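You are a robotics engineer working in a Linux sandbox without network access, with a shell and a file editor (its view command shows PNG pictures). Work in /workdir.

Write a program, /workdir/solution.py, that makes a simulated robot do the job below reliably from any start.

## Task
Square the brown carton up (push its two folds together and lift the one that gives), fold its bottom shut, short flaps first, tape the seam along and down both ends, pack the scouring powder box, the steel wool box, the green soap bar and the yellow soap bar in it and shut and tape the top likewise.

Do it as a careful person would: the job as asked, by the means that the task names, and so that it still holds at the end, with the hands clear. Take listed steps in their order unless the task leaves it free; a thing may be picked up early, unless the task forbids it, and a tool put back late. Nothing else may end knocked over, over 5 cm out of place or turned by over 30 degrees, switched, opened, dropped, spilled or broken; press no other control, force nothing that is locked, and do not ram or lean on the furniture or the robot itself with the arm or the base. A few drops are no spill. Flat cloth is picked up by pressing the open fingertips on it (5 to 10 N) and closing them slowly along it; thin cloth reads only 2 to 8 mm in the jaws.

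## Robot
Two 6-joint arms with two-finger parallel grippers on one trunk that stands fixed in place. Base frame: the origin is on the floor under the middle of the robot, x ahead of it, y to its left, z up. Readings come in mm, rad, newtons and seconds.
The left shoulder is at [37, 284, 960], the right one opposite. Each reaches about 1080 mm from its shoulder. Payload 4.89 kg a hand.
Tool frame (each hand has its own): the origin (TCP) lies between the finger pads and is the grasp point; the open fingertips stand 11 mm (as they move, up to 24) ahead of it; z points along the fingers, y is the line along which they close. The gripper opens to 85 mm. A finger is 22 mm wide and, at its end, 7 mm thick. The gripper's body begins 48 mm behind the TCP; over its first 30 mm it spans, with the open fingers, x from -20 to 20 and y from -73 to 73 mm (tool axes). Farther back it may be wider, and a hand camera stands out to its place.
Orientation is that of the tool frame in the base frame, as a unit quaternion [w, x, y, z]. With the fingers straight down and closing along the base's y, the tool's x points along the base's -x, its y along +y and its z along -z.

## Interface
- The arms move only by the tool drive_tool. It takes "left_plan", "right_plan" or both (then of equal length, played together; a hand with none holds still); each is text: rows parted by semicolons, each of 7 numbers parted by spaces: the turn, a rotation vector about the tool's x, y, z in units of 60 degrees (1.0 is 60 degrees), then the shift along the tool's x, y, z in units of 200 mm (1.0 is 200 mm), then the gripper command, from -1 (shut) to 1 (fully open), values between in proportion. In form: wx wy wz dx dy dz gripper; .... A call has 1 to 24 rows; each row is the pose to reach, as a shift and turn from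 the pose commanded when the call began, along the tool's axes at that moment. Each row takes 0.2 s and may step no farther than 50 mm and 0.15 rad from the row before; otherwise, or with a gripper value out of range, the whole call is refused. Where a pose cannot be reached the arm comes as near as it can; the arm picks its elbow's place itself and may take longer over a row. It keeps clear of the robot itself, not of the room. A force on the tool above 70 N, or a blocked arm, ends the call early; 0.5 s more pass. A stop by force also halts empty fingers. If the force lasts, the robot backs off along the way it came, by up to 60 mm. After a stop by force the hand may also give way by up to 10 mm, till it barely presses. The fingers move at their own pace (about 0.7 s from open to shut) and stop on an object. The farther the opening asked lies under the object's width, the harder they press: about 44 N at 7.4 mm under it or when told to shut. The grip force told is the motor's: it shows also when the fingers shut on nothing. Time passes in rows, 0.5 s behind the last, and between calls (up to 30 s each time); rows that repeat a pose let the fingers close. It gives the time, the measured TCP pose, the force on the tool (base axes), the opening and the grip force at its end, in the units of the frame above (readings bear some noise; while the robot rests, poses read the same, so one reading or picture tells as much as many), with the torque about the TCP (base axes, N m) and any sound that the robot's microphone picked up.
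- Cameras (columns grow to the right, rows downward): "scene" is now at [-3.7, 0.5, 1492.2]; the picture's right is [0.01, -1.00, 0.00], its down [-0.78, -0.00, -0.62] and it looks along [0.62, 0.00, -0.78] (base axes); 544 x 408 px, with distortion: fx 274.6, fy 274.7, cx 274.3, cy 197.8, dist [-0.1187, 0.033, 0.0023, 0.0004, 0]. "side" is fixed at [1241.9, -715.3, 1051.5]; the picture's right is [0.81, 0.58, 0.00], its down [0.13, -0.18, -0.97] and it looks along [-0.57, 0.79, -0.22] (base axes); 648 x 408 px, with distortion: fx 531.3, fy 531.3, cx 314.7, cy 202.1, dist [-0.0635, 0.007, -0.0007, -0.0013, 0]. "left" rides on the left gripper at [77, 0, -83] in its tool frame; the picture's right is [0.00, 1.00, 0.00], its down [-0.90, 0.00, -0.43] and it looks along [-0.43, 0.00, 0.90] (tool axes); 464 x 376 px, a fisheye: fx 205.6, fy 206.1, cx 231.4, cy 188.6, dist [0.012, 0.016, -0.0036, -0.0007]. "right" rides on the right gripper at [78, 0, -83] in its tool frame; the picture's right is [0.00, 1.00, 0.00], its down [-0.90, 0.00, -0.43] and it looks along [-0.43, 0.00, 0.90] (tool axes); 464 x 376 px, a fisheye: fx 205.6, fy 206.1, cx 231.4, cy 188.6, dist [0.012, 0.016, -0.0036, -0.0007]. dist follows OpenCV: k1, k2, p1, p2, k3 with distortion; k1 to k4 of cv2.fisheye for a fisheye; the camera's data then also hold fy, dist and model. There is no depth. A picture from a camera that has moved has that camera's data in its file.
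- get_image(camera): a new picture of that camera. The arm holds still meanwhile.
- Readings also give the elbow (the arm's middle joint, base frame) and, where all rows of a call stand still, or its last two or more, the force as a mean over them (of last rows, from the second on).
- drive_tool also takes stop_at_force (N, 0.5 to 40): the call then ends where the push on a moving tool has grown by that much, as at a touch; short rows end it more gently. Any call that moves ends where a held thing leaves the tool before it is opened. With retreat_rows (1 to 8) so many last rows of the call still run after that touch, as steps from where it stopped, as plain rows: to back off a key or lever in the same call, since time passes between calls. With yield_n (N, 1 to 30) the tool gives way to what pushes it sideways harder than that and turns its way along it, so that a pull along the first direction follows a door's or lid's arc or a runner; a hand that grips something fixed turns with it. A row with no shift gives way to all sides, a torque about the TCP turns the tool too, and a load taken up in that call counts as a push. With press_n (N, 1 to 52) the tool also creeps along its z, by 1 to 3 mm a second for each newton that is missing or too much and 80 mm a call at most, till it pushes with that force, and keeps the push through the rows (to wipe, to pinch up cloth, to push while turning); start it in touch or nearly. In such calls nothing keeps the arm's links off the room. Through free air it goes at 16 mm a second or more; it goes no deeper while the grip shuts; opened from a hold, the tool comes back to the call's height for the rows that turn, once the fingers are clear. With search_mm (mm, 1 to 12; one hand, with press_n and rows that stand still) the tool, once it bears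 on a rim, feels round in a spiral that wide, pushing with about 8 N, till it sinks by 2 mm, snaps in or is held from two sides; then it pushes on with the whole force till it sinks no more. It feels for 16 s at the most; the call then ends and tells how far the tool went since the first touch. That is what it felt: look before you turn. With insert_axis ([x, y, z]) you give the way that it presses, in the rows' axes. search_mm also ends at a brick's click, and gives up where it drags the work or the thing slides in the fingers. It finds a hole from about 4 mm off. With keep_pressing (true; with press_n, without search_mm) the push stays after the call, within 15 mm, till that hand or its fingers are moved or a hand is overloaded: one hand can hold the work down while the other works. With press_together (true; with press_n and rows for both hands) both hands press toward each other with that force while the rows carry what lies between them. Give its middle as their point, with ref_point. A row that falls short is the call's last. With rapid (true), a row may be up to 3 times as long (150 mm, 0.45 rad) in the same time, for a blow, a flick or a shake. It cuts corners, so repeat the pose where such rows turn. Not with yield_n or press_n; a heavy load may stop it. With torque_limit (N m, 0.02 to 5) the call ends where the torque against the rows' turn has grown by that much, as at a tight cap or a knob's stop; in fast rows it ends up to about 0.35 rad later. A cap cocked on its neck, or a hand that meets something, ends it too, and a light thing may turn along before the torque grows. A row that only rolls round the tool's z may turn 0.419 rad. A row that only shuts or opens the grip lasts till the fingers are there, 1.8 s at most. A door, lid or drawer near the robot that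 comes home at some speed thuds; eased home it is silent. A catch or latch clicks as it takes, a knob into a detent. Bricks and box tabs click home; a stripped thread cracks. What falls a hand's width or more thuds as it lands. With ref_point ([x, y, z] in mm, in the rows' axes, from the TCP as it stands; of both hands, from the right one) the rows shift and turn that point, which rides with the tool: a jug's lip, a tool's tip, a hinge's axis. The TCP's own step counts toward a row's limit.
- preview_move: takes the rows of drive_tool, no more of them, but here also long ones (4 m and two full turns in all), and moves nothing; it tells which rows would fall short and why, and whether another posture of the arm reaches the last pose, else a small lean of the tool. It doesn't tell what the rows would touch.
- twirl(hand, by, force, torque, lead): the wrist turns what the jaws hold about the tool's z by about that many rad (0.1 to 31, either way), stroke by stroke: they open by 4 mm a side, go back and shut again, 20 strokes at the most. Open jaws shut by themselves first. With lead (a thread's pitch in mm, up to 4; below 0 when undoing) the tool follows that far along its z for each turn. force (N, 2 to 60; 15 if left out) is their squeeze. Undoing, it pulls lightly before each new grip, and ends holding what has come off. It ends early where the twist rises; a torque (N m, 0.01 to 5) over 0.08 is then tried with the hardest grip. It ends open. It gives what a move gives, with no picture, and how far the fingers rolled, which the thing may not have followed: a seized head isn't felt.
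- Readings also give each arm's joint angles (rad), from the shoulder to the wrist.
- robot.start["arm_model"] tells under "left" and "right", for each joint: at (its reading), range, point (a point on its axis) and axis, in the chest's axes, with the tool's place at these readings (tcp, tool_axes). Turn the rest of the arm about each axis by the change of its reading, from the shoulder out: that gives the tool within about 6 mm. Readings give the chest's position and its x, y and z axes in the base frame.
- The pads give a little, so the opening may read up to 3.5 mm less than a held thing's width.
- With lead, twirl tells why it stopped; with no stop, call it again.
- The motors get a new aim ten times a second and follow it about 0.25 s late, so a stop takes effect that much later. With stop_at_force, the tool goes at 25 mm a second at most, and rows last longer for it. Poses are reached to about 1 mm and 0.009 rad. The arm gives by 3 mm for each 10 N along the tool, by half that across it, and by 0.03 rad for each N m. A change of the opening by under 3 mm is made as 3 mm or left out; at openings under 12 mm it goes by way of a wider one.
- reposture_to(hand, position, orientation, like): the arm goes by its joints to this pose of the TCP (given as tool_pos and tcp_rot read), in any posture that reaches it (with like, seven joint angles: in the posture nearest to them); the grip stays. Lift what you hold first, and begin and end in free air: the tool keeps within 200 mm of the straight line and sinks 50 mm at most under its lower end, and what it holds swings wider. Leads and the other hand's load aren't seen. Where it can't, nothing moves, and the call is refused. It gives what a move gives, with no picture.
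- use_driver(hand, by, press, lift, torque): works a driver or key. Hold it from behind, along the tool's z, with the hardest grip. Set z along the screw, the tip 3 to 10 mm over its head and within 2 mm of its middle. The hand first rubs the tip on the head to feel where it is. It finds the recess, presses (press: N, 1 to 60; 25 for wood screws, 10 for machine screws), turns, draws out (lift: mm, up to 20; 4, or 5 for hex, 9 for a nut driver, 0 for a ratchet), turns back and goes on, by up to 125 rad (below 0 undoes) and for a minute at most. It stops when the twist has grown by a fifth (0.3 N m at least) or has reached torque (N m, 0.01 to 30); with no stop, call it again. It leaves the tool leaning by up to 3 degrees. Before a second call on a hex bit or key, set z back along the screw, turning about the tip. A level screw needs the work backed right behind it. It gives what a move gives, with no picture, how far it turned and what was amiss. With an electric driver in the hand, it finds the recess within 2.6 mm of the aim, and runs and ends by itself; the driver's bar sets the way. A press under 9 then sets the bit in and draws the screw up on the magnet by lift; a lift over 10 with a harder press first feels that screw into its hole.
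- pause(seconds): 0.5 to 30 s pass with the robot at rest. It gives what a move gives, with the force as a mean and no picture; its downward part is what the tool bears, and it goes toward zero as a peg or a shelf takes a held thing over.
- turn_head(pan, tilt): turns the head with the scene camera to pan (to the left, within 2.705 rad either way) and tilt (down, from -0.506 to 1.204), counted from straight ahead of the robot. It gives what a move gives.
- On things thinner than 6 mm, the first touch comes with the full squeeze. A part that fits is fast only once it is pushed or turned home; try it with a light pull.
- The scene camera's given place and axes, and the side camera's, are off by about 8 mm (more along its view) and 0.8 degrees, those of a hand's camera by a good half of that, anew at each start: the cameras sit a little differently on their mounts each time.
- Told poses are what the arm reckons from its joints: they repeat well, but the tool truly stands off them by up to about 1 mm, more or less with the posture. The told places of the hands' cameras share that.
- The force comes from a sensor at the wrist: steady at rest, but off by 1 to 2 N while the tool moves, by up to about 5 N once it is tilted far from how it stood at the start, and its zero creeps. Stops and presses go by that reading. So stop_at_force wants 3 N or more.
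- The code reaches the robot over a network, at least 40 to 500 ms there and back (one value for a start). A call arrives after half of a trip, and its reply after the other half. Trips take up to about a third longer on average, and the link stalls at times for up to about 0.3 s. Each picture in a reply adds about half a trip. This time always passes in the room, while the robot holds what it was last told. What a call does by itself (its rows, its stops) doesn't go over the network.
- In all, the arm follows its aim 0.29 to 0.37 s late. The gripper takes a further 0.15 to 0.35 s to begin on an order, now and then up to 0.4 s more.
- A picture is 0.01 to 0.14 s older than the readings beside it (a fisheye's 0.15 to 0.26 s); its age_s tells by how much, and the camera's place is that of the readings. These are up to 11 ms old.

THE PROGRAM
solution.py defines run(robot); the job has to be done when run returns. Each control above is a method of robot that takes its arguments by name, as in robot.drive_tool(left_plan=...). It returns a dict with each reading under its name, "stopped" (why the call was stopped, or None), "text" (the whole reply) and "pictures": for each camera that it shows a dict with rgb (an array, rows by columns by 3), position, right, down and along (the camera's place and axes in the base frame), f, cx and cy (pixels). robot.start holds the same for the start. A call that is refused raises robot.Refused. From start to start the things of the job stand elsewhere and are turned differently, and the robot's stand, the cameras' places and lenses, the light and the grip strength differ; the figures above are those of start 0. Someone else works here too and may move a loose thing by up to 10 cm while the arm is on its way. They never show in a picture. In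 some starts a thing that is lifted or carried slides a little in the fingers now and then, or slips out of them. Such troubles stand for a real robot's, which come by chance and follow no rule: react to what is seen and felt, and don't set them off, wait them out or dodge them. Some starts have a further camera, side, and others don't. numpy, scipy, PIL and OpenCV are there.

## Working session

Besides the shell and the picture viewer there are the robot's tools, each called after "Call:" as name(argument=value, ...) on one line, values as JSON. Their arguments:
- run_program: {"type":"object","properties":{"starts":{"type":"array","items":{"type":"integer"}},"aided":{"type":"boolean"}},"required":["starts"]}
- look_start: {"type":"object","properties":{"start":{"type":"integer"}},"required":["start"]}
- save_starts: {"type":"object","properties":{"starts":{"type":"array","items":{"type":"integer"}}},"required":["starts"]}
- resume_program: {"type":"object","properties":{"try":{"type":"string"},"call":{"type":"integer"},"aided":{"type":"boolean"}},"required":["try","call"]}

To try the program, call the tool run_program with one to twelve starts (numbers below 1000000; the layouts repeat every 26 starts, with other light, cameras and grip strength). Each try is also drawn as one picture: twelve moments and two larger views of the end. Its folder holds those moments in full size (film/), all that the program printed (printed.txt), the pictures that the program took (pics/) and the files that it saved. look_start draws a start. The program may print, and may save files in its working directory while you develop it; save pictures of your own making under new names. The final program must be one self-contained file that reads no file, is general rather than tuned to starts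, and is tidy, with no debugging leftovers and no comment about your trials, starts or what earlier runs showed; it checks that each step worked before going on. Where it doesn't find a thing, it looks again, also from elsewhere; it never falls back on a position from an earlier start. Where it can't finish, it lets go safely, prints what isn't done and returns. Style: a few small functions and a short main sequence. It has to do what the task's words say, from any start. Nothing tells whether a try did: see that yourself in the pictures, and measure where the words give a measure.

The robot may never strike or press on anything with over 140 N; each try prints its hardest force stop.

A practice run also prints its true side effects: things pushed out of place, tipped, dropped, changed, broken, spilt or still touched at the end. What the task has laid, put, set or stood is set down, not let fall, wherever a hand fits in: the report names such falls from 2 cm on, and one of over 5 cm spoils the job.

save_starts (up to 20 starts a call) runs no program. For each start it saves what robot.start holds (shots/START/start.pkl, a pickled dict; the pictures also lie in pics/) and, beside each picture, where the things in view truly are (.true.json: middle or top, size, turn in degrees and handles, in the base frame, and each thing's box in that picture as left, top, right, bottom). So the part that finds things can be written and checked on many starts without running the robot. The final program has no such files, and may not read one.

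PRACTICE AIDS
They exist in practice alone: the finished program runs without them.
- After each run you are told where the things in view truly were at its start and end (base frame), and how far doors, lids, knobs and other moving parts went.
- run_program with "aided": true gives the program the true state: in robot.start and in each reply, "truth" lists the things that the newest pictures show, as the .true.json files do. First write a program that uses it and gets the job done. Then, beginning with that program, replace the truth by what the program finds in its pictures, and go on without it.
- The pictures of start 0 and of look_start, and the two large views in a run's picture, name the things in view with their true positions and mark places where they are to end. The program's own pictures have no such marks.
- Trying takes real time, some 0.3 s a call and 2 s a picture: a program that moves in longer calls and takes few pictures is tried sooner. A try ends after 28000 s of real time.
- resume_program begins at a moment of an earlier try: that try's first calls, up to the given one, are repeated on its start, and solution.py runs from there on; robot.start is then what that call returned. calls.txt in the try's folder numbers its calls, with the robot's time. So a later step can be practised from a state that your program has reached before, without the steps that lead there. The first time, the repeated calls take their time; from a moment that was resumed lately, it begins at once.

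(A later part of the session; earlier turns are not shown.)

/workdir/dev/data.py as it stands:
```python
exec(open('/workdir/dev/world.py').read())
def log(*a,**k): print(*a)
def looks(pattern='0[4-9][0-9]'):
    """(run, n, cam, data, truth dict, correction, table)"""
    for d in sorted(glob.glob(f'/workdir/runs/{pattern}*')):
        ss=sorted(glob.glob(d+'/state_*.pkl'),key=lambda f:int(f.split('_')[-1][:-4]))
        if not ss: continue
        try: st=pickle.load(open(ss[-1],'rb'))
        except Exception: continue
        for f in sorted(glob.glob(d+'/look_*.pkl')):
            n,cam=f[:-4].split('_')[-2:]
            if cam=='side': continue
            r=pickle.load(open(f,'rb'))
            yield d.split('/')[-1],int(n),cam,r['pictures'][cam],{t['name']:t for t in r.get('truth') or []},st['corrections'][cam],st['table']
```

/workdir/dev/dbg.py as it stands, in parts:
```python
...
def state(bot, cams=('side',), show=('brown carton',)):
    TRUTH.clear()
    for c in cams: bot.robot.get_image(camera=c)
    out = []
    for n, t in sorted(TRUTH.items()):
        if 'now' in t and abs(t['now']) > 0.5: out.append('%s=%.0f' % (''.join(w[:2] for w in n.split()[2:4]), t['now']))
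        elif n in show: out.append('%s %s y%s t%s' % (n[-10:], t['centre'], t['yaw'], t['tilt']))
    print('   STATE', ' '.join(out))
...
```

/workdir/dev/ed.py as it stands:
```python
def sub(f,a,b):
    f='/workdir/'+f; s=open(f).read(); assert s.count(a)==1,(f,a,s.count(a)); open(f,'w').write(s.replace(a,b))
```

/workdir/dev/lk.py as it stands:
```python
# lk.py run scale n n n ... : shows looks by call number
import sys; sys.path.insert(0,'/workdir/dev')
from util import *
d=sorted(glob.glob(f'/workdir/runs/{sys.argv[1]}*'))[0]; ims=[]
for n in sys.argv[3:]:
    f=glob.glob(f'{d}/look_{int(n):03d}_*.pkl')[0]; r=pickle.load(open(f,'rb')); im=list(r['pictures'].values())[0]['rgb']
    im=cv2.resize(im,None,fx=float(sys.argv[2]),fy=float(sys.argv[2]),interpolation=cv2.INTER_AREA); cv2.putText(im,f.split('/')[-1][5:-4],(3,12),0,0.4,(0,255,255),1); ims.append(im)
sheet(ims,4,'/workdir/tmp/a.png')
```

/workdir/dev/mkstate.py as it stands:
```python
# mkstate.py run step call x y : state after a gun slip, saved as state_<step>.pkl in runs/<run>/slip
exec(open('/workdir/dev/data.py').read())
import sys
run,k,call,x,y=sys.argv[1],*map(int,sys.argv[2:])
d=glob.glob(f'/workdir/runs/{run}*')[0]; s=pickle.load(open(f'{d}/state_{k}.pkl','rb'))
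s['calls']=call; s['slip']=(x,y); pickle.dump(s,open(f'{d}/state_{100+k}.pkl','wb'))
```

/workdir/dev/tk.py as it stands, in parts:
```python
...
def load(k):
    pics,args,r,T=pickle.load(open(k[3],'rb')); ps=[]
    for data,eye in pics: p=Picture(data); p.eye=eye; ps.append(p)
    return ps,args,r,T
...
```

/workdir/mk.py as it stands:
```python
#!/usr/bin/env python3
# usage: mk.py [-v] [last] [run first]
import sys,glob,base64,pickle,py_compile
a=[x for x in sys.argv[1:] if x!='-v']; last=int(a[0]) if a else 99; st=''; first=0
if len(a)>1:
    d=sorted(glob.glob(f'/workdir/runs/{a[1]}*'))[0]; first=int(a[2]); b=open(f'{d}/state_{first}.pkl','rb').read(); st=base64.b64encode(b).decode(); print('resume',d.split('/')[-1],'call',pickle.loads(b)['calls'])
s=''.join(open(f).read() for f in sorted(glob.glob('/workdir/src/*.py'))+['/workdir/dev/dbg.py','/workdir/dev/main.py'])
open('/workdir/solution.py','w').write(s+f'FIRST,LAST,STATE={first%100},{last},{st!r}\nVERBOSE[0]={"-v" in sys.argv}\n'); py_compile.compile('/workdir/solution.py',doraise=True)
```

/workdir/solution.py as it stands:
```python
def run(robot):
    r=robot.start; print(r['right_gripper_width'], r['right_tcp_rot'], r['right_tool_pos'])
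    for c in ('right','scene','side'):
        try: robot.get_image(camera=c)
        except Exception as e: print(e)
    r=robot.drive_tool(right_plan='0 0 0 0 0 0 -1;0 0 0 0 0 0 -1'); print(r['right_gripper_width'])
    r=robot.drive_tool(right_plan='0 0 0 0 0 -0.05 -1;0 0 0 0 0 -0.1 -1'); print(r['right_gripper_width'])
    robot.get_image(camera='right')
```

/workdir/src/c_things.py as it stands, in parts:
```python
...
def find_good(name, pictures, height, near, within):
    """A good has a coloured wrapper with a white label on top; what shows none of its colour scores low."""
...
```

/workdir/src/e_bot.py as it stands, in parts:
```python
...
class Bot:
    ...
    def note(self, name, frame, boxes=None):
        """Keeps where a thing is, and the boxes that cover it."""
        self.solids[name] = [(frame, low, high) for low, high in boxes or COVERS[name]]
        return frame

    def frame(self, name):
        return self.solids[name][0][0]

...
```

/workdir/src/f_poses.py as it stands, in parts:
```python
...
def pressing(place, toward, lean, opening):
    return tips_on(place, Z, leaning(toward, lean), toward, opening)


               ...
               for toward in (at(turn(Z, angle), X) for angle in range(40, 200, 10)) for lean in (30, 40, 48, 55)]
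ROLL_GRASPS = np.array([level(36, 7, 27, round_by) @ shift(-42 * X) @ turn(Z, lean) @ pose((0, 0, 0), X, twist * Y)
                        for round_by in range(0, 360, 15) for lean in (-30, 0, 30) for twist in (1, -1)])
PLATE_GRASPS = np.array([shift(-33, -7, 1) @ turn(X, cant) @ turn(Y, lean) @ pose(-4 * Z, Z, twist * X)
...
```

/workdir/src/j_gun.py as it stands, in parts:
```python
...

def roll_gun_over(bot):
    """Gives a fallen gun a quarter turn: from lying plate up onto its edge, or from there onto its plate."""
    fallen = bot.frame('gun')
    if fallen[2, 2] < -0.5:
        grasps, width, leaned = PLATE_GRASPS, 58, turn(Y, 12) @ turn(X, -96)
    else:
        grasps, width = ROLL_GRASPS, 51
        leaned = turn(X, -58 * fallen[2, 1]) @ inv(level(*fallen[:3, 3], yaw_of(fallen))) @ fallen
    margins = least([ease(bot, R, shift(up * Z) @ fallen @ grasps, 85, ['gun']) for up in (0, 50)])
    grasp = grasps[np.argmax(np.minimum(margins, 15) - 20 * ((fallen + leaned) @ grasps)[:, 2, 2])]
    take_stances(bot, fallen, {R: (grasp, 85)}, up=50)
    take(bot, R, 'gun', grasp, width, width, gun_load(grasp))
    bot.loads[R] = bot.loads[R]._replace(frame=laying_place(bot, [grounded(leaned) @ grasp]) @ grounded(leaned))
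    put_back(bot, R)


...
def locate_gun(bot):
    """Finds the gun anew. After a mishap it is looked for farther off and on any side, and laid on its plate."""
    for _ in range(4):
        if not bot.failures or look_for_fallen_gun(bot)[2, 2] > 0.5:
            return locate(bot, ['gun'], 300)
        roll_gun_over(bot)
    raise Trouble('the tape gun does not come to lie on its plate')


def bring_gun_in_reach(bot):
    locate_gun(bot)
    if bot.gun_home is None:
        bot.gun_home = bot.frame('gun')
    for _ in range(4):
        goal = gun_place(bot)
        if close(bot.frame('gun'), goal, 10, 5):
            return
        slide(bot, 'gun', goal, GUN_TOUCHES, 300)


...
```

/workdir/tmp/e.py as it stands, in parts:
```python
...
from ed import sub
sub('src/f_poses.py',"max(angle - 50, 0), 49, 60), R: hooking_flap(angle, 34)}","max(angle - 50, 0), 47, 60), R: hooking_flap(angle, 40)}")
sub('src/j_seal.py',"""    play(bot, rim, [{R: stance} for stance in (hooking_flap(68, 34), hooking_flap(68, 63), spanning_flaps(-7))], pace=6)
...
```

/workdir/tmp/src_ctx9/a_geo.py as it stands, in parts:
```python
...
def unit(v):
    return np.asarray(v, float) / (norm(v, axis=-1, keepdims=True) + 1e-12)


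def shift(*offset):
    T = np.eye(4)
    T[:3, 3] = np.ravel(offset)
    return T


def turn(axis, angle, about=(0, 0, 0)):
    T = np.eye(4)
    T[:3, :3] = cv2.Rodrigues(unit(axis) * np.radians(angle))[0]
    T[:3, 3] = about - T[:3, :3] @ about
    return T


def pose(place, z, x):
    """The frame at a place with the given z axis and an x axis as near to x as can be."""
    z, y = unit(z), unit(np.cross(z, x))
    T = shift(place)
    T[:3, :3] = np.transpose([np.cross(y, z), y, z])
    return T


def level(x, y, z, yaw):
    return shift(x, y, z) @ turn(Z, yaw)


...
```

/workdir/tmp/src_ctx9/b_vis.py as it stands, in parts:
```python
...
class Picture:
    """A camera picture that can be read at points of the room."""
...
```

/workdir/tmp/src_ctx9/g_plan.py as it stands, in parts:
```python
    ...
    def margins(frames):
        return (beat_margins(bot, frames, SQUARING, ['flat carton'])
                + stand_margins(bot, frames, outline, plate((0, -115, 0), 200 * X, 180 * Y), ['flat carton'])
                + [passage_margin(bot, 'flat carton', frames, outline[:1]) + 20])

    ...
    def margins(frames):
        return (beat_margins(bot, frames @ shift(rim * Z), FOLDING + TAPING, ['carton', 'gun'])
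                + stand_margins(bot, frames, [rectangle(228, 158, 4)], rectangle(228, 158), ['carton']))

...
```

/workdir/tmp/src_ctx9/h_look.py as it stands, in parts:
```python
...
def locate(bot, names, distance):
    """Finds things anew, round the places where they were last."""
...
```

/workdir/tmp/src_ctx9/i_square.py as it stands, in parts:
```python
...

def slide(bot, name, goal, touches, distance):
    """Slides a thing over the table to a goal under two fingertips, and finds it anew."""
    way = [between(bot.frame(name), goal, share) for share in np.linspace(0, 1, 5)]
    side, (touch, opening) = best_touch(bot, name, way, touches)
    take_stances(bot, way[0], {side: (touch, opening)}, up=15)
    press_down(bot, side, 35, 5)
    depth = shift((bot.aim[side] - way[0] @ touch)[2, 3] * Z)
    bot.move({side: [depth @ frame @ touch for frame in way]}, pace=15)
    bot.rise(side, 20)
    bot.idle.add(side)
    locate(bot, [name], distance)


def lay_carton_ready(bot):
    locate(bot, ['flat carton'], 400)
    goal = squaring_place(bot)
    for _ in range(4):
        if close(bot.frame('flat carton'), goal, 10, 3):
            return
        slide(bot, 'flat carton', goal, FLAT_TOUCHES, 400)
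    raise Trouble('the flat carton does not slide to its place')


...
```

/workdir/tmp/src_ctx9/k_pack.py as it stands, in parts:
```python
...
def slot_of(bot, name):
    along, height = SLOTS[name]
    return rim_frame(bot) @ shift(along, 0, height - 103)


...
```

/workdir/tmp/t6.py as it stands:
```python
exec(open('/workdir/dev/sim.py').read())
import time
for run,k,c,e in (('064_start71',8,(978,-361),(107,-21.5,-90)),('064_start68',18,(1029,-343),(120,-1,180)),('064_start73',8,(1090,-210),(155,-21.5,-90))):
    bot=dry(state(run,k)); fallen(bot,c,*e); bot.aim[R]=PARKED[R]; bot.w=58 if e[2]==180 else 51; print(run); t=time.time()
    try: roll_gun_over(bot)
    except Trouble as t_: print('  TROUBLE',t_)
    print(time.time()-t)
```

View /workdir/tmp/a.png

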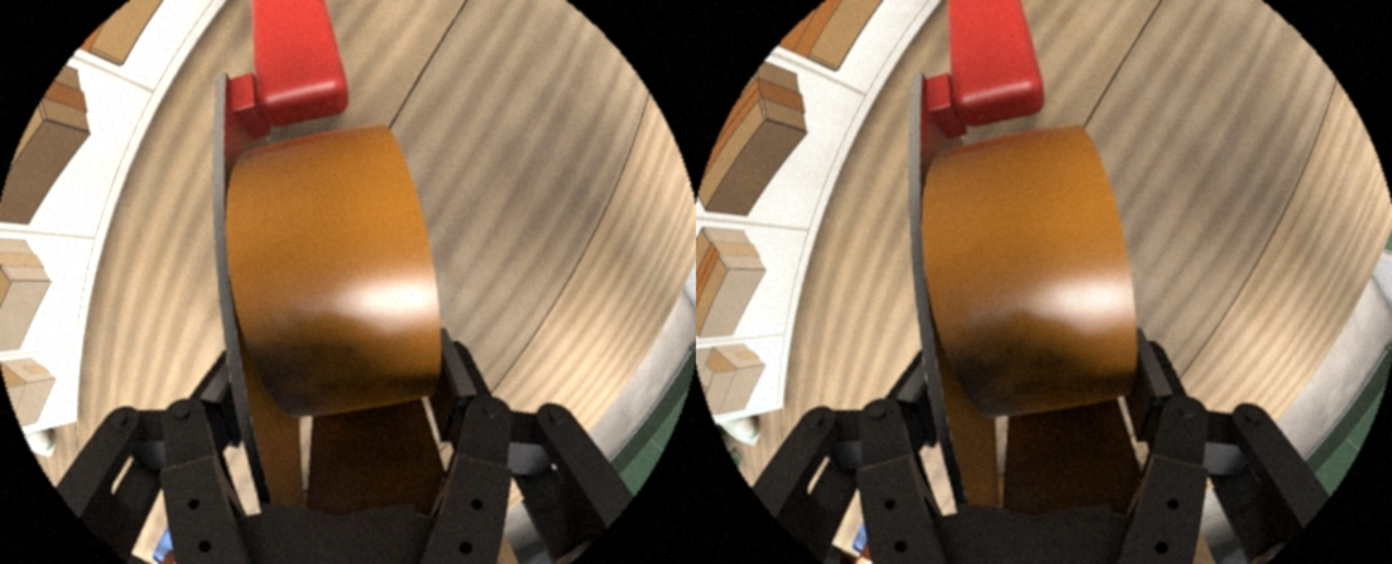

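```bash
cd /workdir && python3 - <<'E'
exec(open('dev/ed.py').read())
sub('src/f_poses.py',"""np.array([level(36, 7, 27, round_by) @ shift(-42 * X) @ turn(Z, lean) @ pose((0, 0, 0), X, twist * Y)
                        for round_by in range(0, 360, 15) for lean in (-30, 0, 30) for twist in (1, -1)])""","""np.array([level(x, 7 - 40 * edge, 27, lean) @ pose((0, 0, 0), edge * Y, twist * X) for edge in (1, -1)
                        for x in (18, 36, 54) for lean in range(-40, 41, 20) for twist in (1, -1)])""")
sub('src/j_gun.py',"ROLL_GRASPS, 51","ROLL_GRASPS, 52")
E
python3 tmp/t6.py; ./mk.py 20 064_start68 118
```

```text
064_start71
     mv ['18'] [ 969. -324.  830.] sl18
     mv ['11'] [ 969. -324.  880.] sl11
   lay ( 820 -531 -120) [ 62.  88.  45. 125.  97.]
     mv ['149'] [ 780. -551.  796.] sl149
6.480937242507935
064_start68
     mv ['26'] [1038. -374.  798.] sl26
     mv ['24'] [1038. -374.  848.] sl24
   lay ( 957 -409  -80) [52. 57. 28. 58. 62.]
     mv ['65'] [ 950. -381.  820.] sl65
6.472910165786743
064_start73
  TROUBLE there is no free way for the right arm
0.0017812252044677734
resume 064_start68 call 360
```

Call:
resume_program(try="064_start68", call=360, aided=true)

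```text
start 68: the program ran to its end; ended at 1367 s after 197 calls; force stops 0; side effects: none; picture: runs/067_start68/film.png
truly, at the start (base frame, mm): brown carton middle [688.0, -138.0, 744.0], turned -36.0 degrees; scouring powder box middle [535.0, 158.0, 766.0], turned -34.0 degrees; brown carton inside top [662.0, -174.0, 821.0], turned -36.0 degrees; steel wool box middle [619.0, 104.0, 765.0], turned -30.0 degrees; green soap bar middle [468.0, 53.0, 762.0], turned -31.0 degrees; yellow soap bar middle [552.0, -1.0, 762.0], turned -36.0 degrees; brown carton left bottom flap middle [610.0, -186.0, 751.0], turned to 0.0 degrees (shut 90.0, open 0.0); brown carton front bottom flap middle [636.0, -209.0, 744.0], turned to 0.0 degrees (shut 90.0, open 0.0); blue tray middle [543.0, 79.0, 749.0], turned -33.0 degrees; checked towel middle [816.0, 331.0, 768.0], its own corners [[770.0, 419.0, 743.0], [817.0, 317.0, 743.0], [870.0, 235.0, 743.0], [848.0, 414.0, 743.0]], 23% lying open; brown carton back bottom flap middle [757.0, -298.0, 753.0], turned to 0.0 degrees (shut 90.0, open 0.0); brown carton left wall middle [660.0, -117.0, 751.0], turned to 2.0 degrees (shut 90.0, open 0.0); brown carton left top flap middle [710.0, -48.0, 751.0], turned to 0.0 degrees (shut 90.0, open 0.0); brown carton back wall middle [809.0, -226.0, 753.0], turned to 178.0 degrees (shut 90.0, open 0.0); brown carton front top flap middle [741.0, -66.0, 744.0], turned to 0.0 degrees (shut 90.0, open 0.0)
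truly, at the end (base frame, mm): brown carton middle [715.0, -199.0, 795.0], turned 153.0 degrees; scouring powder box middle [788.0, -151.0, 769.0], turned -116.0 degrees; brown carton inside top [750.0, -131.0, 750.0], turned 153.0 degrees; steel wool box middle [699.0, -103.0, 768.0], turned 64.0 degrees; green soap bar middle [799.0, -154.0, 803.0], turned -116.0 degrees; yellow soap bar middle [705.0, -108.0, 801.0], turned 64.0 degrees; red tape gun middle [1042.0, -361.0, 772.0], turned 24.0 degrees; brown carton left wall middle [849.0, -180.0, 795.0], turned to 89.1 degrees (shut 90.0, open 0.0); brown carton left top flap middle [814.0, -163.0, 842.0], turned to 90.0 degrees (shut 90.0, open 0.0); blue tray middle [543.0, 79.0, 749.0], turned -33.0 degrees
truly, parts that move: brown carton left bottom flap turns from 90 (shut) to 0 (open) degrees: 0 at the start, 0 to 97.4 on the way, 89.7 at the end; brown carton front bottom flap turns from 90 (shut) to 0 (open) degrees: 0 at the start, 0 to 90.3 on the way, 90 at the end; brown carton back bottom flap turns from 90 (shut) to 0 (open) degrees: 0 at the start, -0.4 to 90.4 on the way, 90 at the end; brown carton left wall turns from 90 (shut) to 0 (open) degrees: 2 at the start, 2 to 135 on the way, 89.1 at the end; brown carton left top flap turns from 90 (shut) to 0 (open) degrees: 0 at the start, 0 to 92.2 on the way, 90 at the end; brown carton back wall turns from 90 (shut) to 0 (open) degrees: 178 at the start, 45 to 178 on the way, 90.9 at the end; brown carton front top flap turns from 90 (shut) to 0 (open) degrees: 0 at the start, 0 to 90.3 on the way, 90.2 at the end; brown carton back top flap turns from 90 (shut) to 0 (open) degrees: 0 at the start, -1 to 90.4 on the way, 90.3 at the end
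   RETRY 360 slip
   RETRY 459 the roller does not bear on the carton
```

```bash
cd /workdir && grep -v "look \(left\|right\)\|carton 0" runs/067_start68/log.txt | sed 's/| l- [^|]*|/|/' | grep -v "w8[45]\.[0-9]  $" | cut -c1-150 | sed -n 1,100p
```

```text
STEP 18 tape the top call 360 t=978
   RETRY 360 slip
   find_fallen_gun 1.38 [1030. -343.  768.] [120.  -1. 180.] [None, None, None]
   find_fallen_gun 2.04 [1027. -340.  768.] [120.  -1. 180.] [None, None, None]
#378 t=1014 | r3 [1037 -371  798] F[-0.8 -2.5  1.5] w59.2g21  
#379 t=1016 | r6 [1036 -371  848] F[-1.1 -1.3 -3.4] w58.1g18  
   laying_place (958 -411 -79.6) [51. 56. 28. 58. 62.]
#380 t=1027 | r23 [ 951 -383  869] F[-1.  -1.8 -6.2] w56.2g20  
#381 t=1030 | r2 [ 952 -383  832] F[-1.  -1.  -4.5] w56.2g19 touch 
#382 t=1031 | l1 [ 687 -101  862] F[-3.5  2.  15.1] w79.5g7  
#383 t=1033 | r3 [ 952 -383  832] F[-1.5 -1.1 -2.3] w81.0  
#384 t=1034 | r2 [ 910 -424  842] F[-0.3 -1.1 -2.4] w81.0  
   find_fallen_gun 1.30 [ 977. -331.  790.] [-59. -21. -90.] [None, None, None]
   find_fallen_gun 1.94 [ 977. -331.  790.] [-60. -21. -90.] [None, None, None]
#399 t=1073 | r3 [ 977 -337  827] F[-0.3 -1.5  1. ] w54.0g21  
#400 t=1075 | r6 [ 977 -337  877] F[-1.8 -1.6 -4.7] w54.0g20  
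   laying_place (1012 -436 -38.3) [ 59.  82.  37.  96. 121.]
#401 t=1085 | r8 [1007 -451  847] F[ 0.3 -1.  -4.6] w54.0g20  
#402 t=1088 | r2 [1007 -450  808] F[ 1.  -1.2 -2.1] w54.0g21 touch 
#403 t=1089 | l1 [ 687 -101  862] F[-2.   1.2 15.9] w79.9g8  
#404 t=1090 | r3 [1007 -450  807] F[-1.1 -0.6 -3.2] w79.9  
#405 t=1091 | r2 [ 962 -472  841] F[ 0.1 -0.6 -2.1] w79.5  
   find_fallen_gun 3.54 [ 988. -442.  772.] [-65.   0.   0.] [None, None, None]
   find_fallen_gun 3.58 [ 988. -443.  772.] [-64.   0.   0.] [None, None, None]
   find gun 0.76 (989 -445 -64.5) 
#420 t=1128 | r17 [ 953 -417  822] F[-2.  -0.6  0.6] w50.3  
   find gun 0.73 (984 -440 -64.8) e(-0 2 1.2)
#422 t=1130 | r1 [ 949 -412  817] F[-2.4 -1.6 -0.1] w50.3  
#423 t=1132 | r2 [ 948 -411  772] F[-2.8 -1.4  1.3] w50.3  
#424 t=1134 | r3 [ 948 -411  772] F[-2.3 -1.3  1.1] w21.8g21  
#425 t=1136 | r6 [ 949 -412  822] F[-2.4 -0.8 -3.5] w21.8g21  
#426 t=1137 | l2 [ 688 -100  861] F[ 0.7 -2.  17.8] w80.3g8  
#427 t=1144 | r15 [ 922 -217  986] F[ 0.9 -2.  -6.8] w21.8g21  
   gun_in_hand [3.  6.3]
#429 t=1146 | r5 [ 914 -209  988] F[ 0.8 -0.5  0.3] w22.9g21  
#430 t=1147 | r3 [ 910 -207  989] F[ 2.1 -1.4  2. ] w22.6g21  
#431 t=1148 | r3 [ 907 -205  990] F[ 3.  -1.8  3.7] w21.8g21  
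#432 t=1150 | r3 [ 904 -205  990] F[ 3.7 -1.9  3.8] w21.8g21  rip
#433 t=1151 | r3 [ 902 -203  991] F[ 4.4 -2.4  5. ] w21.8g21  
#434 t=1152 | r3 [ 900 -203  991] F[ 3.7 -2.9  6.2] w21.8g21  
#435 t=1154 | r3 [ 899 -202  992] F[ 4.8 -4.2  6.4] w21.8g21  
#436 t=1155 | r4 [ 898 -202  998] F[ 3.2 -2.5 -6.5] w21.8g21  
#437 t=1156 | r3 [ 896 -200  997] F[ 4.5 -2.3 -5.8] w22.6g20  
#438 t=1158 | r3 [ 895 -199  997] F[ 4.3 -3.  -6.1] w22.6g21  
#439 t=1159 | r3 [ 892 -199  997] F[ 4.1 -2.6 -6.1] w22.9g21  
#440 t=1160 | r3 [ 891 -198  997] F[ 4.6 -3.  -5.8] w22.9g21  
#441 t=1161 | r3 [ 890 -198  997] F[ 4.5 -3.1 -5.2] w23.3g21  
#442 t=1163 | r3 [ 889 -197  997] F[ 4.  -2.7 -6.4] w23.3g20  
#443 t=1164 | r3 [ 888 -196  997] F[ 4.9 -2.9 -5.4] w23.3g21  
#444 t=1166 | r4 [ 886 -196 1009] F[ 4.6 -2.4 -6.4] w23.7g20  rip
#445 t=1167 | r3 [ 885 -195 1009] F[ 4.5 -2.6 -6.2] w23.7g21  
#446 t=1168 | r3 [ 885 -195 1010] F[ 4.3 -2.7 -5.6] w23.7g21  
#447 t=1169 | r3 [ 884 -194 1010] F[ 4.6 -3.  -5.9] w24.1g21  
#448 t=1171 | r4 [ 884 -194 1021] F[ 3.8 -1.6 -7.6] w24.1g21  rip
#449 t=1172 | r3 [ 883 -194 1022] F[ 4.  -2.3 -7.3] w24.1g21  
   roll ripriprip depth 29.3
#450 t=1174 | r7 [ 890 -197 1051] F[ 4.5 -2.6 -7.1] w23.3g21  snap, rip
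#451 t=1176 | r5 [ 868 -187 1054] F[ 4.4 -3.4 -5.7] w24.4g20  
#452 t=1177 | r3 [ 868 -187 1049] F[ 4.6 -2.3 -4.9] w24.4g22  
#453 t=1178 | r3 [ 869 -187 1046] F[ 4.6 -2.1 -5.9] w24.4g21  rip
#454 t=1180 | r3 [ 869 -186 1043] F[ 5.  -2.6 -4.7] w24.4g21  
#455 t=1181 | r3 [ 868 -187 1040] F[ 4.5 -2.6 -5.5] w24.4g21  
#456 t=1182 | r3 [ 868 -186 1036] F[ 4.4 -2.7 -5. ] w24.4g21  
#457 t=1184 | r3 [ 869 -187 1033] F[ 4.1 -2.5 -5.7] w24.4g21  snap, rip
#458 t=1185 | r3 [ 868 -187 1031] F[ 4.6 -2.5 -5.5] w24.4g20  
#459 t=1186 | r3 [ 868 -187 1027] F[ 4.9 -2.7 -5.3] w24.4g21  
   RETRY 459 the roller does not bear on the carton
#460 t=1187 | r1 [ 860 -204 1042] F[ 4.4 -2.  -6.2] w24.8g21  
#461 t=1188 | r1 [ 860 -204 1042] F[ 4.2 -2.  -5.7] w24.8g21  
#462 t=1194 | r15 [ 949 -412  813] F[-2.3  0.  -2. ] w21.8g21  snap
#463 t=1196 | r2 [ 948 -412  792] F[-2.2 -0.4 -1. ] w21.8g21 touch 
#464 t=1197 | l1 [ 688 -100  861] F[-1.9  1.  17. ] w80.3g9  
#465 t=1199 | r3 [ 948 -412  792] F[-2.8 -0.5  0.9] w46.6  
#466 t=1200 | r2 [ 936 -385  844] F[-2.2 -1.5  0.3] w46.6  
   find_fallen_gun 3.68 [1010. -494.  772.] [-63.   0.   0.] [None, None, None]
   find_fallen_gun 3.55 [1010. -496.  772.] [-64.   0.   0.] [None, None, None]
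   find gun 0.76 (1010 -493 -63.8) 
#484 t=1236 | r17 [ 976 -463  821] F[-2.2 -1.3  0.7] w50.3  
   find gun 0.75 (1007 -491 -64.1) e(-0 2 0.9)
#486 t=1238 | r1 [ 973 -461  816] F[-2.2 -1.3  0.8] w50.3  
#487 t=1240 | r2 [ 972 -461  772] F[-2.3 -1.4  0.3] w50.3  
#488 t=1242 | r3 [ 972 -461  772] F[-1.5 -1.5  3.2] w21.8g21  
#489 t=1244 | r6 [ 972 -461  820] F[-2.7 -1.1 -4.3] w21.8g21  
#490 t=1245 | l2 [ 688 -100  861] F[-3.1  0.9 17.1] w80.7g9 | r- [ 972 -461  820] F[-2.7 -1.4 -4.5] w21.8g21  
#491 t=1251 | r15 [ 922 -214  985] F[ 0.7 -0.8 -6.6] w21.8g21  
   gun_in_hand [3.2 8.2]
#493 t=1253 | r5 [ 914 -206  986] F[ 0.8 -1.2 -6.4] w21.8g21  
#494 t=1254 | r3 [ 910 -204  986] F[ 0.8 -1.3 -6.5] w21.8g21  
#495 t=1256 | r3 [ 904 -202  986] F[ 0.9 -1.2 -6.2] w21.8g21  
#496 t=1257 | r3 [ 900 -199  985] F[ 2.7 -2.2 -5.8] w21.8g21  
#497 t=1258 | r3 [ 896 -198  986] F[ 3.4 -2.7 -5.7] w21.8g21  rip
#498 t=1260 | r3 [ 894 -197  986] F[ 6.1 -2.7 -6.1] w22.6g21  
#499 t=1261 | r4 [ 894 -197  998] F[ 4.5 -3.9 -6.7] w22.6g21  rip
#500 t=1262 | r3 [ 893 -197  998] F[ 5.4 -3.4 -7.1] w22.6g21  
#501 t=1264 | r4 [ 893 -196 1010] F[ 5.  -2.6 -7.3] w22.6g21  
#502 t=1265 | r3 [ 891 -196 1010] F[ 5.5 -2.7 -6.9] w22.9g20  
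#503 t=1267 | r4 [ 891 -196 1022] F[ 5.3 -3.1 -6.5] w22.9g21  rip
   roll ripriprip depth 18.6
#504 t=1268 | r6 [ 894 -197 1050] F[ 0.7 -0.9 -6.4] w21.8g21  
#505 t=1270 | r5 [ 873 -187 1053] F[ 1.2 -1.2 -6.3] w21.8g20  
```

```bash
cd /workdir && grep "#42[6-9]\|#43[0-7]\|#45[0-2]" runs/067_start68/log.txt | cut -c1-150; cat > dev/peek.py <<'E'
def run(robot):
    for c in ('right','left','scene','side'):
        try: robot.get_image(camera=c)
        except Exception as e: print(e)
E
cp dev/peek.py solution.py; python3 dev/lk.py 067 1 428 492
```

```text
#426 t=1137 | l2 [ 688 -100  861] F[ 0.7 -2.  17.8] w80.3g8  
#427 t=1144 | l- [ 688 -100  861] F[ 0.5 -1.7 17.6] w79.9g8 | r15 [ 922 -217  986] F[ 0.9 -2.  -6.8] w21.8g21  
#428 look right
#429 t=1146 | l- [ 688 -100  861] F[ 1.2 -1.7 17.3] w79.9g8 | r5 [ 914 -209  988] F[ 0.8 -0.5  0.3] w22.9g21  
#430 t=1147 | l- [ 688 -100  861] F[ 1.1 -1.6 17.5] w79.9g7 | r3 [ 910 -207  989] F[ 2.1 -1.4  2. ] w22.6g21  
#431 t=1148 | l- [ 688 -100  861] F[ 1.1 -1.9 17.3] w79.9g8 | r3 [ 907 -205  990] F[ 3.  -1.8  3.7] w21.8g21  
#432 t=1150 | l- [ 688 -100  861] F[ 0.9 -1.9 17.4] w79.9g8 | r3 [ 904 -205  990] F[ 3.7 -1.9  3.8] w21.8g21  rip
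#433 t=1151 | l- [ 688 -100  861] F[ 1.  -1.8 17.4] w79.9g8 | r3 [ 902 -203  991] F[ 4.4 -2.4  5. ] w21.8g21  
#434 t=1152 | l- [ 688 -100  861] F[ 1.1 -1.9 17.1] w79.9g8 | r3 [ 900 -203  991] F[ 3.7 -2.9  6.2] w21.8g21  
#435 t=1154 | l- [ 688 -100  861] F[ 1.3 -1.6 17.3] w79.9g8 | r3 [ 899 -202  992] F[ 4.8 -4.2  6.4] w21.8g21  
#436 t=1155 | l- [ 688 -100  861] F[ 0.2 -1.4 17.7] w80.3g9 | r4 [ 898 -202  998] F[ 3.2 -2.5 -6.5] w21.8g21  
#437 t=1156 | l- [ 688 -100  861] F[ 0.4 -1.5 17.6] w80.3g8 | r3 [ 896 -200  997] F[ 4.5 -2.3 -5.8] w22.6g20  
#450 t=1174 | l- [ 688 -100  861] F[ 0.  -1.1 17.6] w80.3g8 | r7 [ 890 -197 1051] F[ 4.5 -2.6 -7.1] w23.3g21  snap, rip
#451 t=1176 | l- [ 688 -100  861] F[-0.6  0.  17.3] w80.3g8 | r5 [ 868 -187 1054] F[ 4.4 -3.4 -5.7] w24.4g20  
#452 t=1177 | l- [ 688 -100  861] F[-0.7  0.  17.2] w80.3g8 | r3 [ 868 -187 1049] F[ 4.6 -2.3 -4.9] w24.4g22  
```

View /workdir/tmp/a.png

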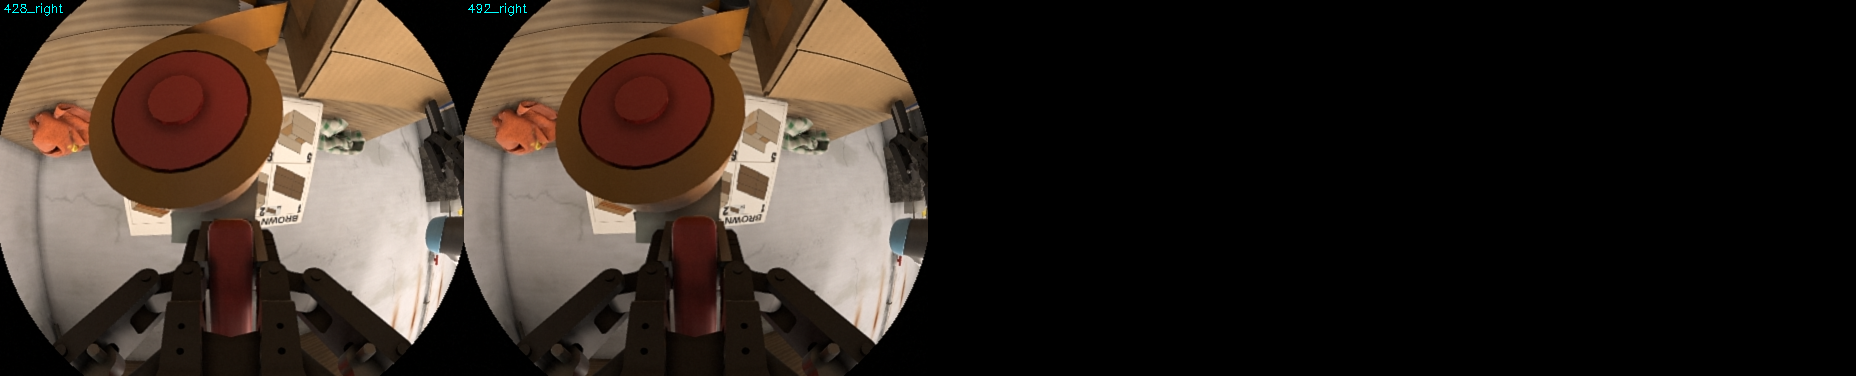

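Call:
resume_program(try="067_start68", call=433)

```text
start 68: the program ran to its end; ended at 1140 s after 4 calls; force stops 0; side effects: carton back top is still touched; carton front top is still touched; picture: runs/068_start68/film.png
truly, at the start (base frame, mm): brown carton middle [688.0, -138.0, 744.0], turned -36.0 degrees; scouring powder box middle [535.0, 158.0, 766.0], turned -34.0 degrees; brown carton inside top [662.0, -174.0, 821.0], turned -36.0 degrees; steel wool box middle [619.0, 104.0, 765.0], turned -30.0 degrees; green soap bar middle [468.0, 53.0, 762.0], turned -31.0 degrees; yellow soap bar middle [552.0, -1.0, 762.0], turned -36.0 degrees; brown carton left bottom flap middle [610.0, -186.0, 751.0], turned to 0.0 degrees (shut 90.0, open 0.0); brown carton front bottom flap middle [636.0, -209.0, 744.0], turned to 0.0 degrees (shut 90.0, open 0.0); blue tray middle [543.0, 79.0, 749.0], turned -33.0 degrees; checked towel middle [816.0, 331.0, 768.0], its own corners [[770.0, 419.0, 743.0], [817.0, 317.0, 743.0], [870.0, 235.0, 743.0], [848.0, 414.0, 743.0]], 23% lying open; brown carton back bottom flap middle [757.0, -298.0, 753.0], turned to 0.0 degrees (shut 90.0, open 0.0); brown carton left wall middle [660.0, -117.0, 751.0], turned to 2.0 degrees (shut 90.0, open 0.0); brown carton left top flap middle [710.0, -48.0, 751.0], turned to 0.0 degrees (shut 90.0, open 0.0); brown carton back wall middle [809.0, -226.0, 753.0], turned to 178.0 degrees (shut 90.0, open 0.0); brown carton front top flap middle [741.0, -66.0, 744.0], turned to 0.0 degrees (shut 90.0, open 0.0)
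truly, at the end (base frame, mm): brown carton middle [716.0, -199.0, 795.0], turned 153.0 degrees; green soap bar middle [800.0, -154.0, 803.0], turned -116.0 degrees; brown carton right top flap middle [683.0, -97.0, 842.0], turned to 90.0 degrees (shut 90.0, open 0.0); brown carton back top flap middle [765.0, -95.0, 845.0], turned to 90.3 degrees (shut 90.0, open 0.0); brown carton right wall middle [649.0, -80.0, 795.0], turned to 89.2 degrees (shut 90.0, open 0.0); brown carton front top flap middle [733.0, -165.0, 845.0], turned to 90.3 degrees (shut 90.0, open 0.0); brown carton back wall middle [782.0, -61.0, 795.0], turned to 90.8 degrees (shut 90.0, open 0.0); blue tray middle [543.0, 79.0, 749.0], turned -33.0 degrees; red tape gun middle [1084.0, -451.0, 770.0], turned 135.0 degrees; carton leaflet middle [1066.0, 60.0, 875.0], turned -40.0 degrees
truly, parts that move: brown carton left bottom flap turns from 90 (shut) to 0 (open) degrees: 0 at the start, 0 to 0 on the way, 0 at the end; brown carton front bottom flap turns from 90 (shut) to 0 (open) degrees: 0 at the start, 0 to 0 on the way, 0 at the end; brown carton back bottom flap turns from 90 (shut) to 0 (open) degrees: 0 at the start, 0 to 0 on the way, 0 at the end; brown carton left wall turns from 90 (shut) to 0 (open) degrees: 2 at the start, 2 to 89.2 on the way, 89.2 at the end; brown carton left top flap turns from 90 (shut) to 0 (open) degrees: 0 at the start, 0 to 90 on the way, 90 at the end; brown carton back wall turns from 90 (shut) to 0 (open) degrees: 178 at the start, 90.8 to 178 on the way, 90.8 at the end; brown carton front top flap turns from 90 (shut) to 0 (open) degrees: 0 at the start, 0 to 90.3 on the way, 90.3 at the end; brown carton right top flap turns from 90 (shut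) to 0 (open) degrees: 90 at the start, 89.5 to 90 on the way, 90 at the end
```

```bash
cd /workdir && python3 - <<'E'
exec(open('dev/ed.py').read())
sub('src/i_square.py','''def slide(bot, name, goal, touches, distance):
    """Slides a thing over the table to a goal under two fingertips, and finds it anew."""''','''def slide(bot, name, goal, touches):
    """Slides a thing over the table to a goal under two fingertips."""''')
sub('src/i_square.py','''    bot.idle.add(side)
    locate(bot, [name], distance)
''','''    bot.idle.add(side)
    bot.note(name, goal)
''')
sub('src/i_square.py','''        slide(bot, 'flat carton', goal, FLAT_TOUCHES, 400)
''','''        slide(bot, 'flat carton', goal, FLAT_TOUCHES)
        locate(bot, ['flat carton'], 400)
''')
s=open('src/j_gun.py').read()
s=s.replace("""        slide(bot, 'gun', goal, GUN_TOUCHES, 300)
""","""        slide(bot, 'gun', goal, GUN_TOUCHES)
        locate(bot, ['gun'], 300)
""")
s=s.replace('''def roll_gun_over(bot):''','''def draw_fallen_gun_nearer(bot):
    fallen = bot.frame('gun')
    top = at(fallen, HUB * (1, 1, 0.5)) * (1, 1, 2) - bot.table * Z
    toward = unit((SHOULDER - top) * (1, 1, 0))
    touches = [(inv(fallen) @ pressing(top + 10 * toward, toward, lean, 35)[0], 35) for lean in (30, 40, 48, 55)]
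    slide(bot, 'gun', shift(70 * toward) @ fallen, touches)


def roll_gun_over(bot):''')
s=s.replace('''    grasp = grasps[np.argmax(''','''    if margins.max() < -10:
        return draw_fallen_gun_nearer(bot)
    grasp = grasps[np.argmax(''')
s=s.replace("""    for _ in range(4):
        if not bot.failures or""","""    for _ in range(6):
        if not bot.failures or""")
open('src/j_gun.py','w').write(s)
E
diff <(cat tmp/src_ctx9/i_square.py) src/i_square.py
```

```text
29,30c29,30
< def slide(bot, name, goal, touches, distance):
<     """Slides a thing over the table to a goal under two fingertips, and finds it anew."""
---
> def slide(bot, name, goal, touches):
>     """Slides a thing over the table to a goal under two fingertips."""
39c39
<     locate(bot, [name], distance)
---
>     bot.note(name, goal)
48c48,49
<         slide(bot, 'flat carton', goal, FLAT_TOUCHES, 400)
---
>         slide(bot, 'flat carton', goal, FLAT_TOUCHES)
>         locate(bot, ['flat carton'], 400)
```

```bash
cd /workdir && grep -H -B3 "RETRY.*slipped" runs/0[4-6]*/log.txt | grep -v "look\|^--" | grep "left the tool\|RETRY\|w0\.\|w[0-9]\." | sed 's/runs.//; s/log.txt//; s/the commanded pose.*//' | cut -c1-210
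```

```text
055_start41/-#251 t=716 | r6 [378 216 826] F[0.8 0.2 0.4] w53 stopped in row 6 (right hand): the held thing left the tool; 
055_start41/:   RETRY 251 pack the scouring powder box slipped out of the hand
062_start22/-#132 t=401 | l- [ 636 -147  946] F[ 2.6 -1.   7.9] w76 | r24 [ 976 -372  918] F[0.  0.7 0. ] w0g21 stopped in row 9 (right hand): the held thing left the tool; 
062_start22/:   RETRY 133 tape_seam the gun slipped out of the hand
062_start22/-#249 t=696 | r6 [581 168 831] F[-0.3  0.8 -1.1] w53 stopped in row 6 (right hand): the held thing left the tool; 
062_start22/:   RETRY 249 pack the scouring powder box slipped out of the hand
064_start58/-#302 t=852 | r6 [416 -12 822] F[ 0.6 -0.2 -1. ] w50.0 stopped in row 6 (right hand): the held thing left the tool; 
064_start58/:   RETRY 302 the green soap bar slipped out of the hand
064_start58/-#455 t=1237 | r24 [983 -87 906] F[-0.1  0.1 -0.1] w0.0g28 stopped in row 24 (right hand): the held thing left the tool; 
064_start58/:   RETRY 455 the gun slipped out of the hand
064_start62/-#124 t=369 | l- [ 649 -124  943] F[ 1.1 -0.3  9.1] w74.9 | r24 [ 819 -521  858] F[-0.3  2.1  0.3] w0.0g27 stopped in row 5 (right hand): the held thing left the tool; 
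064_start62/:   RETRY 125 the gun slipped out of the hand
064_start62/-#358 t=948 | l- [ 639 -112  868] F[-2.4  3.8  9.2] w75.6g4 | r24 [ 912 -461  945] F[0.9 0.8 0. ] w0.0g26 stopped in row 17 (right hand): the held thing left the tool; 
064_start62/:   RETRY 359 the gun slipped out of the hand
064_start68/-#359 t=976 | l- [ 685 -101  866] F[-2.9  1.8  7.6] w77.3g3 | r24 [ 989 -293  981] F[ 0.5 -1.1 -2.4] w0.0g17 stopped in row 21 (right hand): the held thing left the tool; 
064_start68/:   RETRY 360 the gun slipped out of the hand
064_start70/-#262 t=701 | l24 [908  38 882] F[ 0.3  0.6 -0.2] w50.8 stopped in row 6 (left hand): the held thing left the tool; 
064_start70/:   RETRY 262 the steel wool box slipped out of the hand
064_start71/-#144 t=407 | l- [ 700 -102  932] F[ 3.4 -0.8  8.8] w75.9 | r12 [ 980 -321 1039] F[1.5 0.5 1. ] w0.0g24 stopped in row 7 (right hand): the held thing left the tool; 
064_start71/:   RETRY 145 the gun slipped out of the hand
064_start72/-#258 t=651 | r6 [922  48 830] F[-1.9 -1.  -0.6] w52.5 stopped in row 6 (right hand): the held thing left the tool; 
064_start72/:   RETRY 258 the steel wool box slipped out of the hand
```

```bash
cd /workdir && cat > tmp/t8.py <<'E'
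exec(open('/workdir/dev/data.py').read())
names=list(GOODS)
for d in sorted(glob.glob('/workdir/runs/06[24]*')):
    out=[]
    for i,name in enumerate(names):
        try: bot=state(d.split('/')[-1],12+i)
        except FileNotFoundError: break
        f=glob.glob(f'{d}/look_{bot.calls:03d}_*.pkl')
        if not f: break
        cam=f[0][:-4].split('_')[-1]; p=Picture(pickle.load(open(f[0],'rb'))['pictures'][cam],bot.corrections[cam])
        def sc(n,slot,w): s=slot_of(bot,slot); return find_good(n,[p],s[2,3]-4,s[:3,3],w)[0]
        absent=[(names[0],names[1]),(names[3],names[3]),(names[3],names[3]),(names[2],names[3])][i]
        out.append('%.2f/%.2f'%(sc(name,name,60),sc(*absent,45)))
    print(d[-7:],*out)
E
timeout 550 python3 tmp/t8.py
```

```text
start20 0.76/0.32 0.79/0.12 0.75/0.20 0.79/0.41
start21 0.79/0.33 0.79/0.12 0.85/0.16 0.72/0.53
start22 0.74/0.40 0.78/0.12 0.75/0.08 0.73/0.59
start23 0.77/0.41 0.80/0.13 0.78/0.18 0.83/0.55
start24 0.78/0.42 0.76/0.12 0.69/0.12 0.73/0.44
start25 0.81/0.31 0.81/0.07 0.70/0.17 0.77/0.10
start36 0.74/0.33 0.80/0.17
start44 0.76/0.32 0.91/0.13
start45 0.80/0.36 0.90/0.14 0.72/0.16 0.68/0.10
start53 0.83/0.39 0.69/0.12 0.77/0.11 0.76/0.16
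start58 0.80/0.39 0.79/0.11 0.80/0.17 0.79/0.49
start61 0.75/0.41 0.76/0.12 0.67/0.19 0.80/0.53
start62 0.76/0.43 0.81/0.06 0.66/0.16 0.66/0.46
start63 0.73/0.36 0.82/0.10 0.88/0.17 0.83/0.55
start68 0.80/0.38 0.74/0.07 0.72/0.16 0.69/0.43
start70 0.77/0.34 0.80/0.19 0.70/0.20 0.76/0.58
start71
start72 0.76/0.31 0.80/0.11 0.65/0.20 0.79/0.56
start73 0.75/0.37 0.80/0.14 0.78/0.17 0.78/0.14
start75 0.76/0.37 0.79/0.11 0.81/0.17 0.78/0.54
start77 0.79/0.32 0.80/0.13 0.67/0.17 0.77/0.38
```

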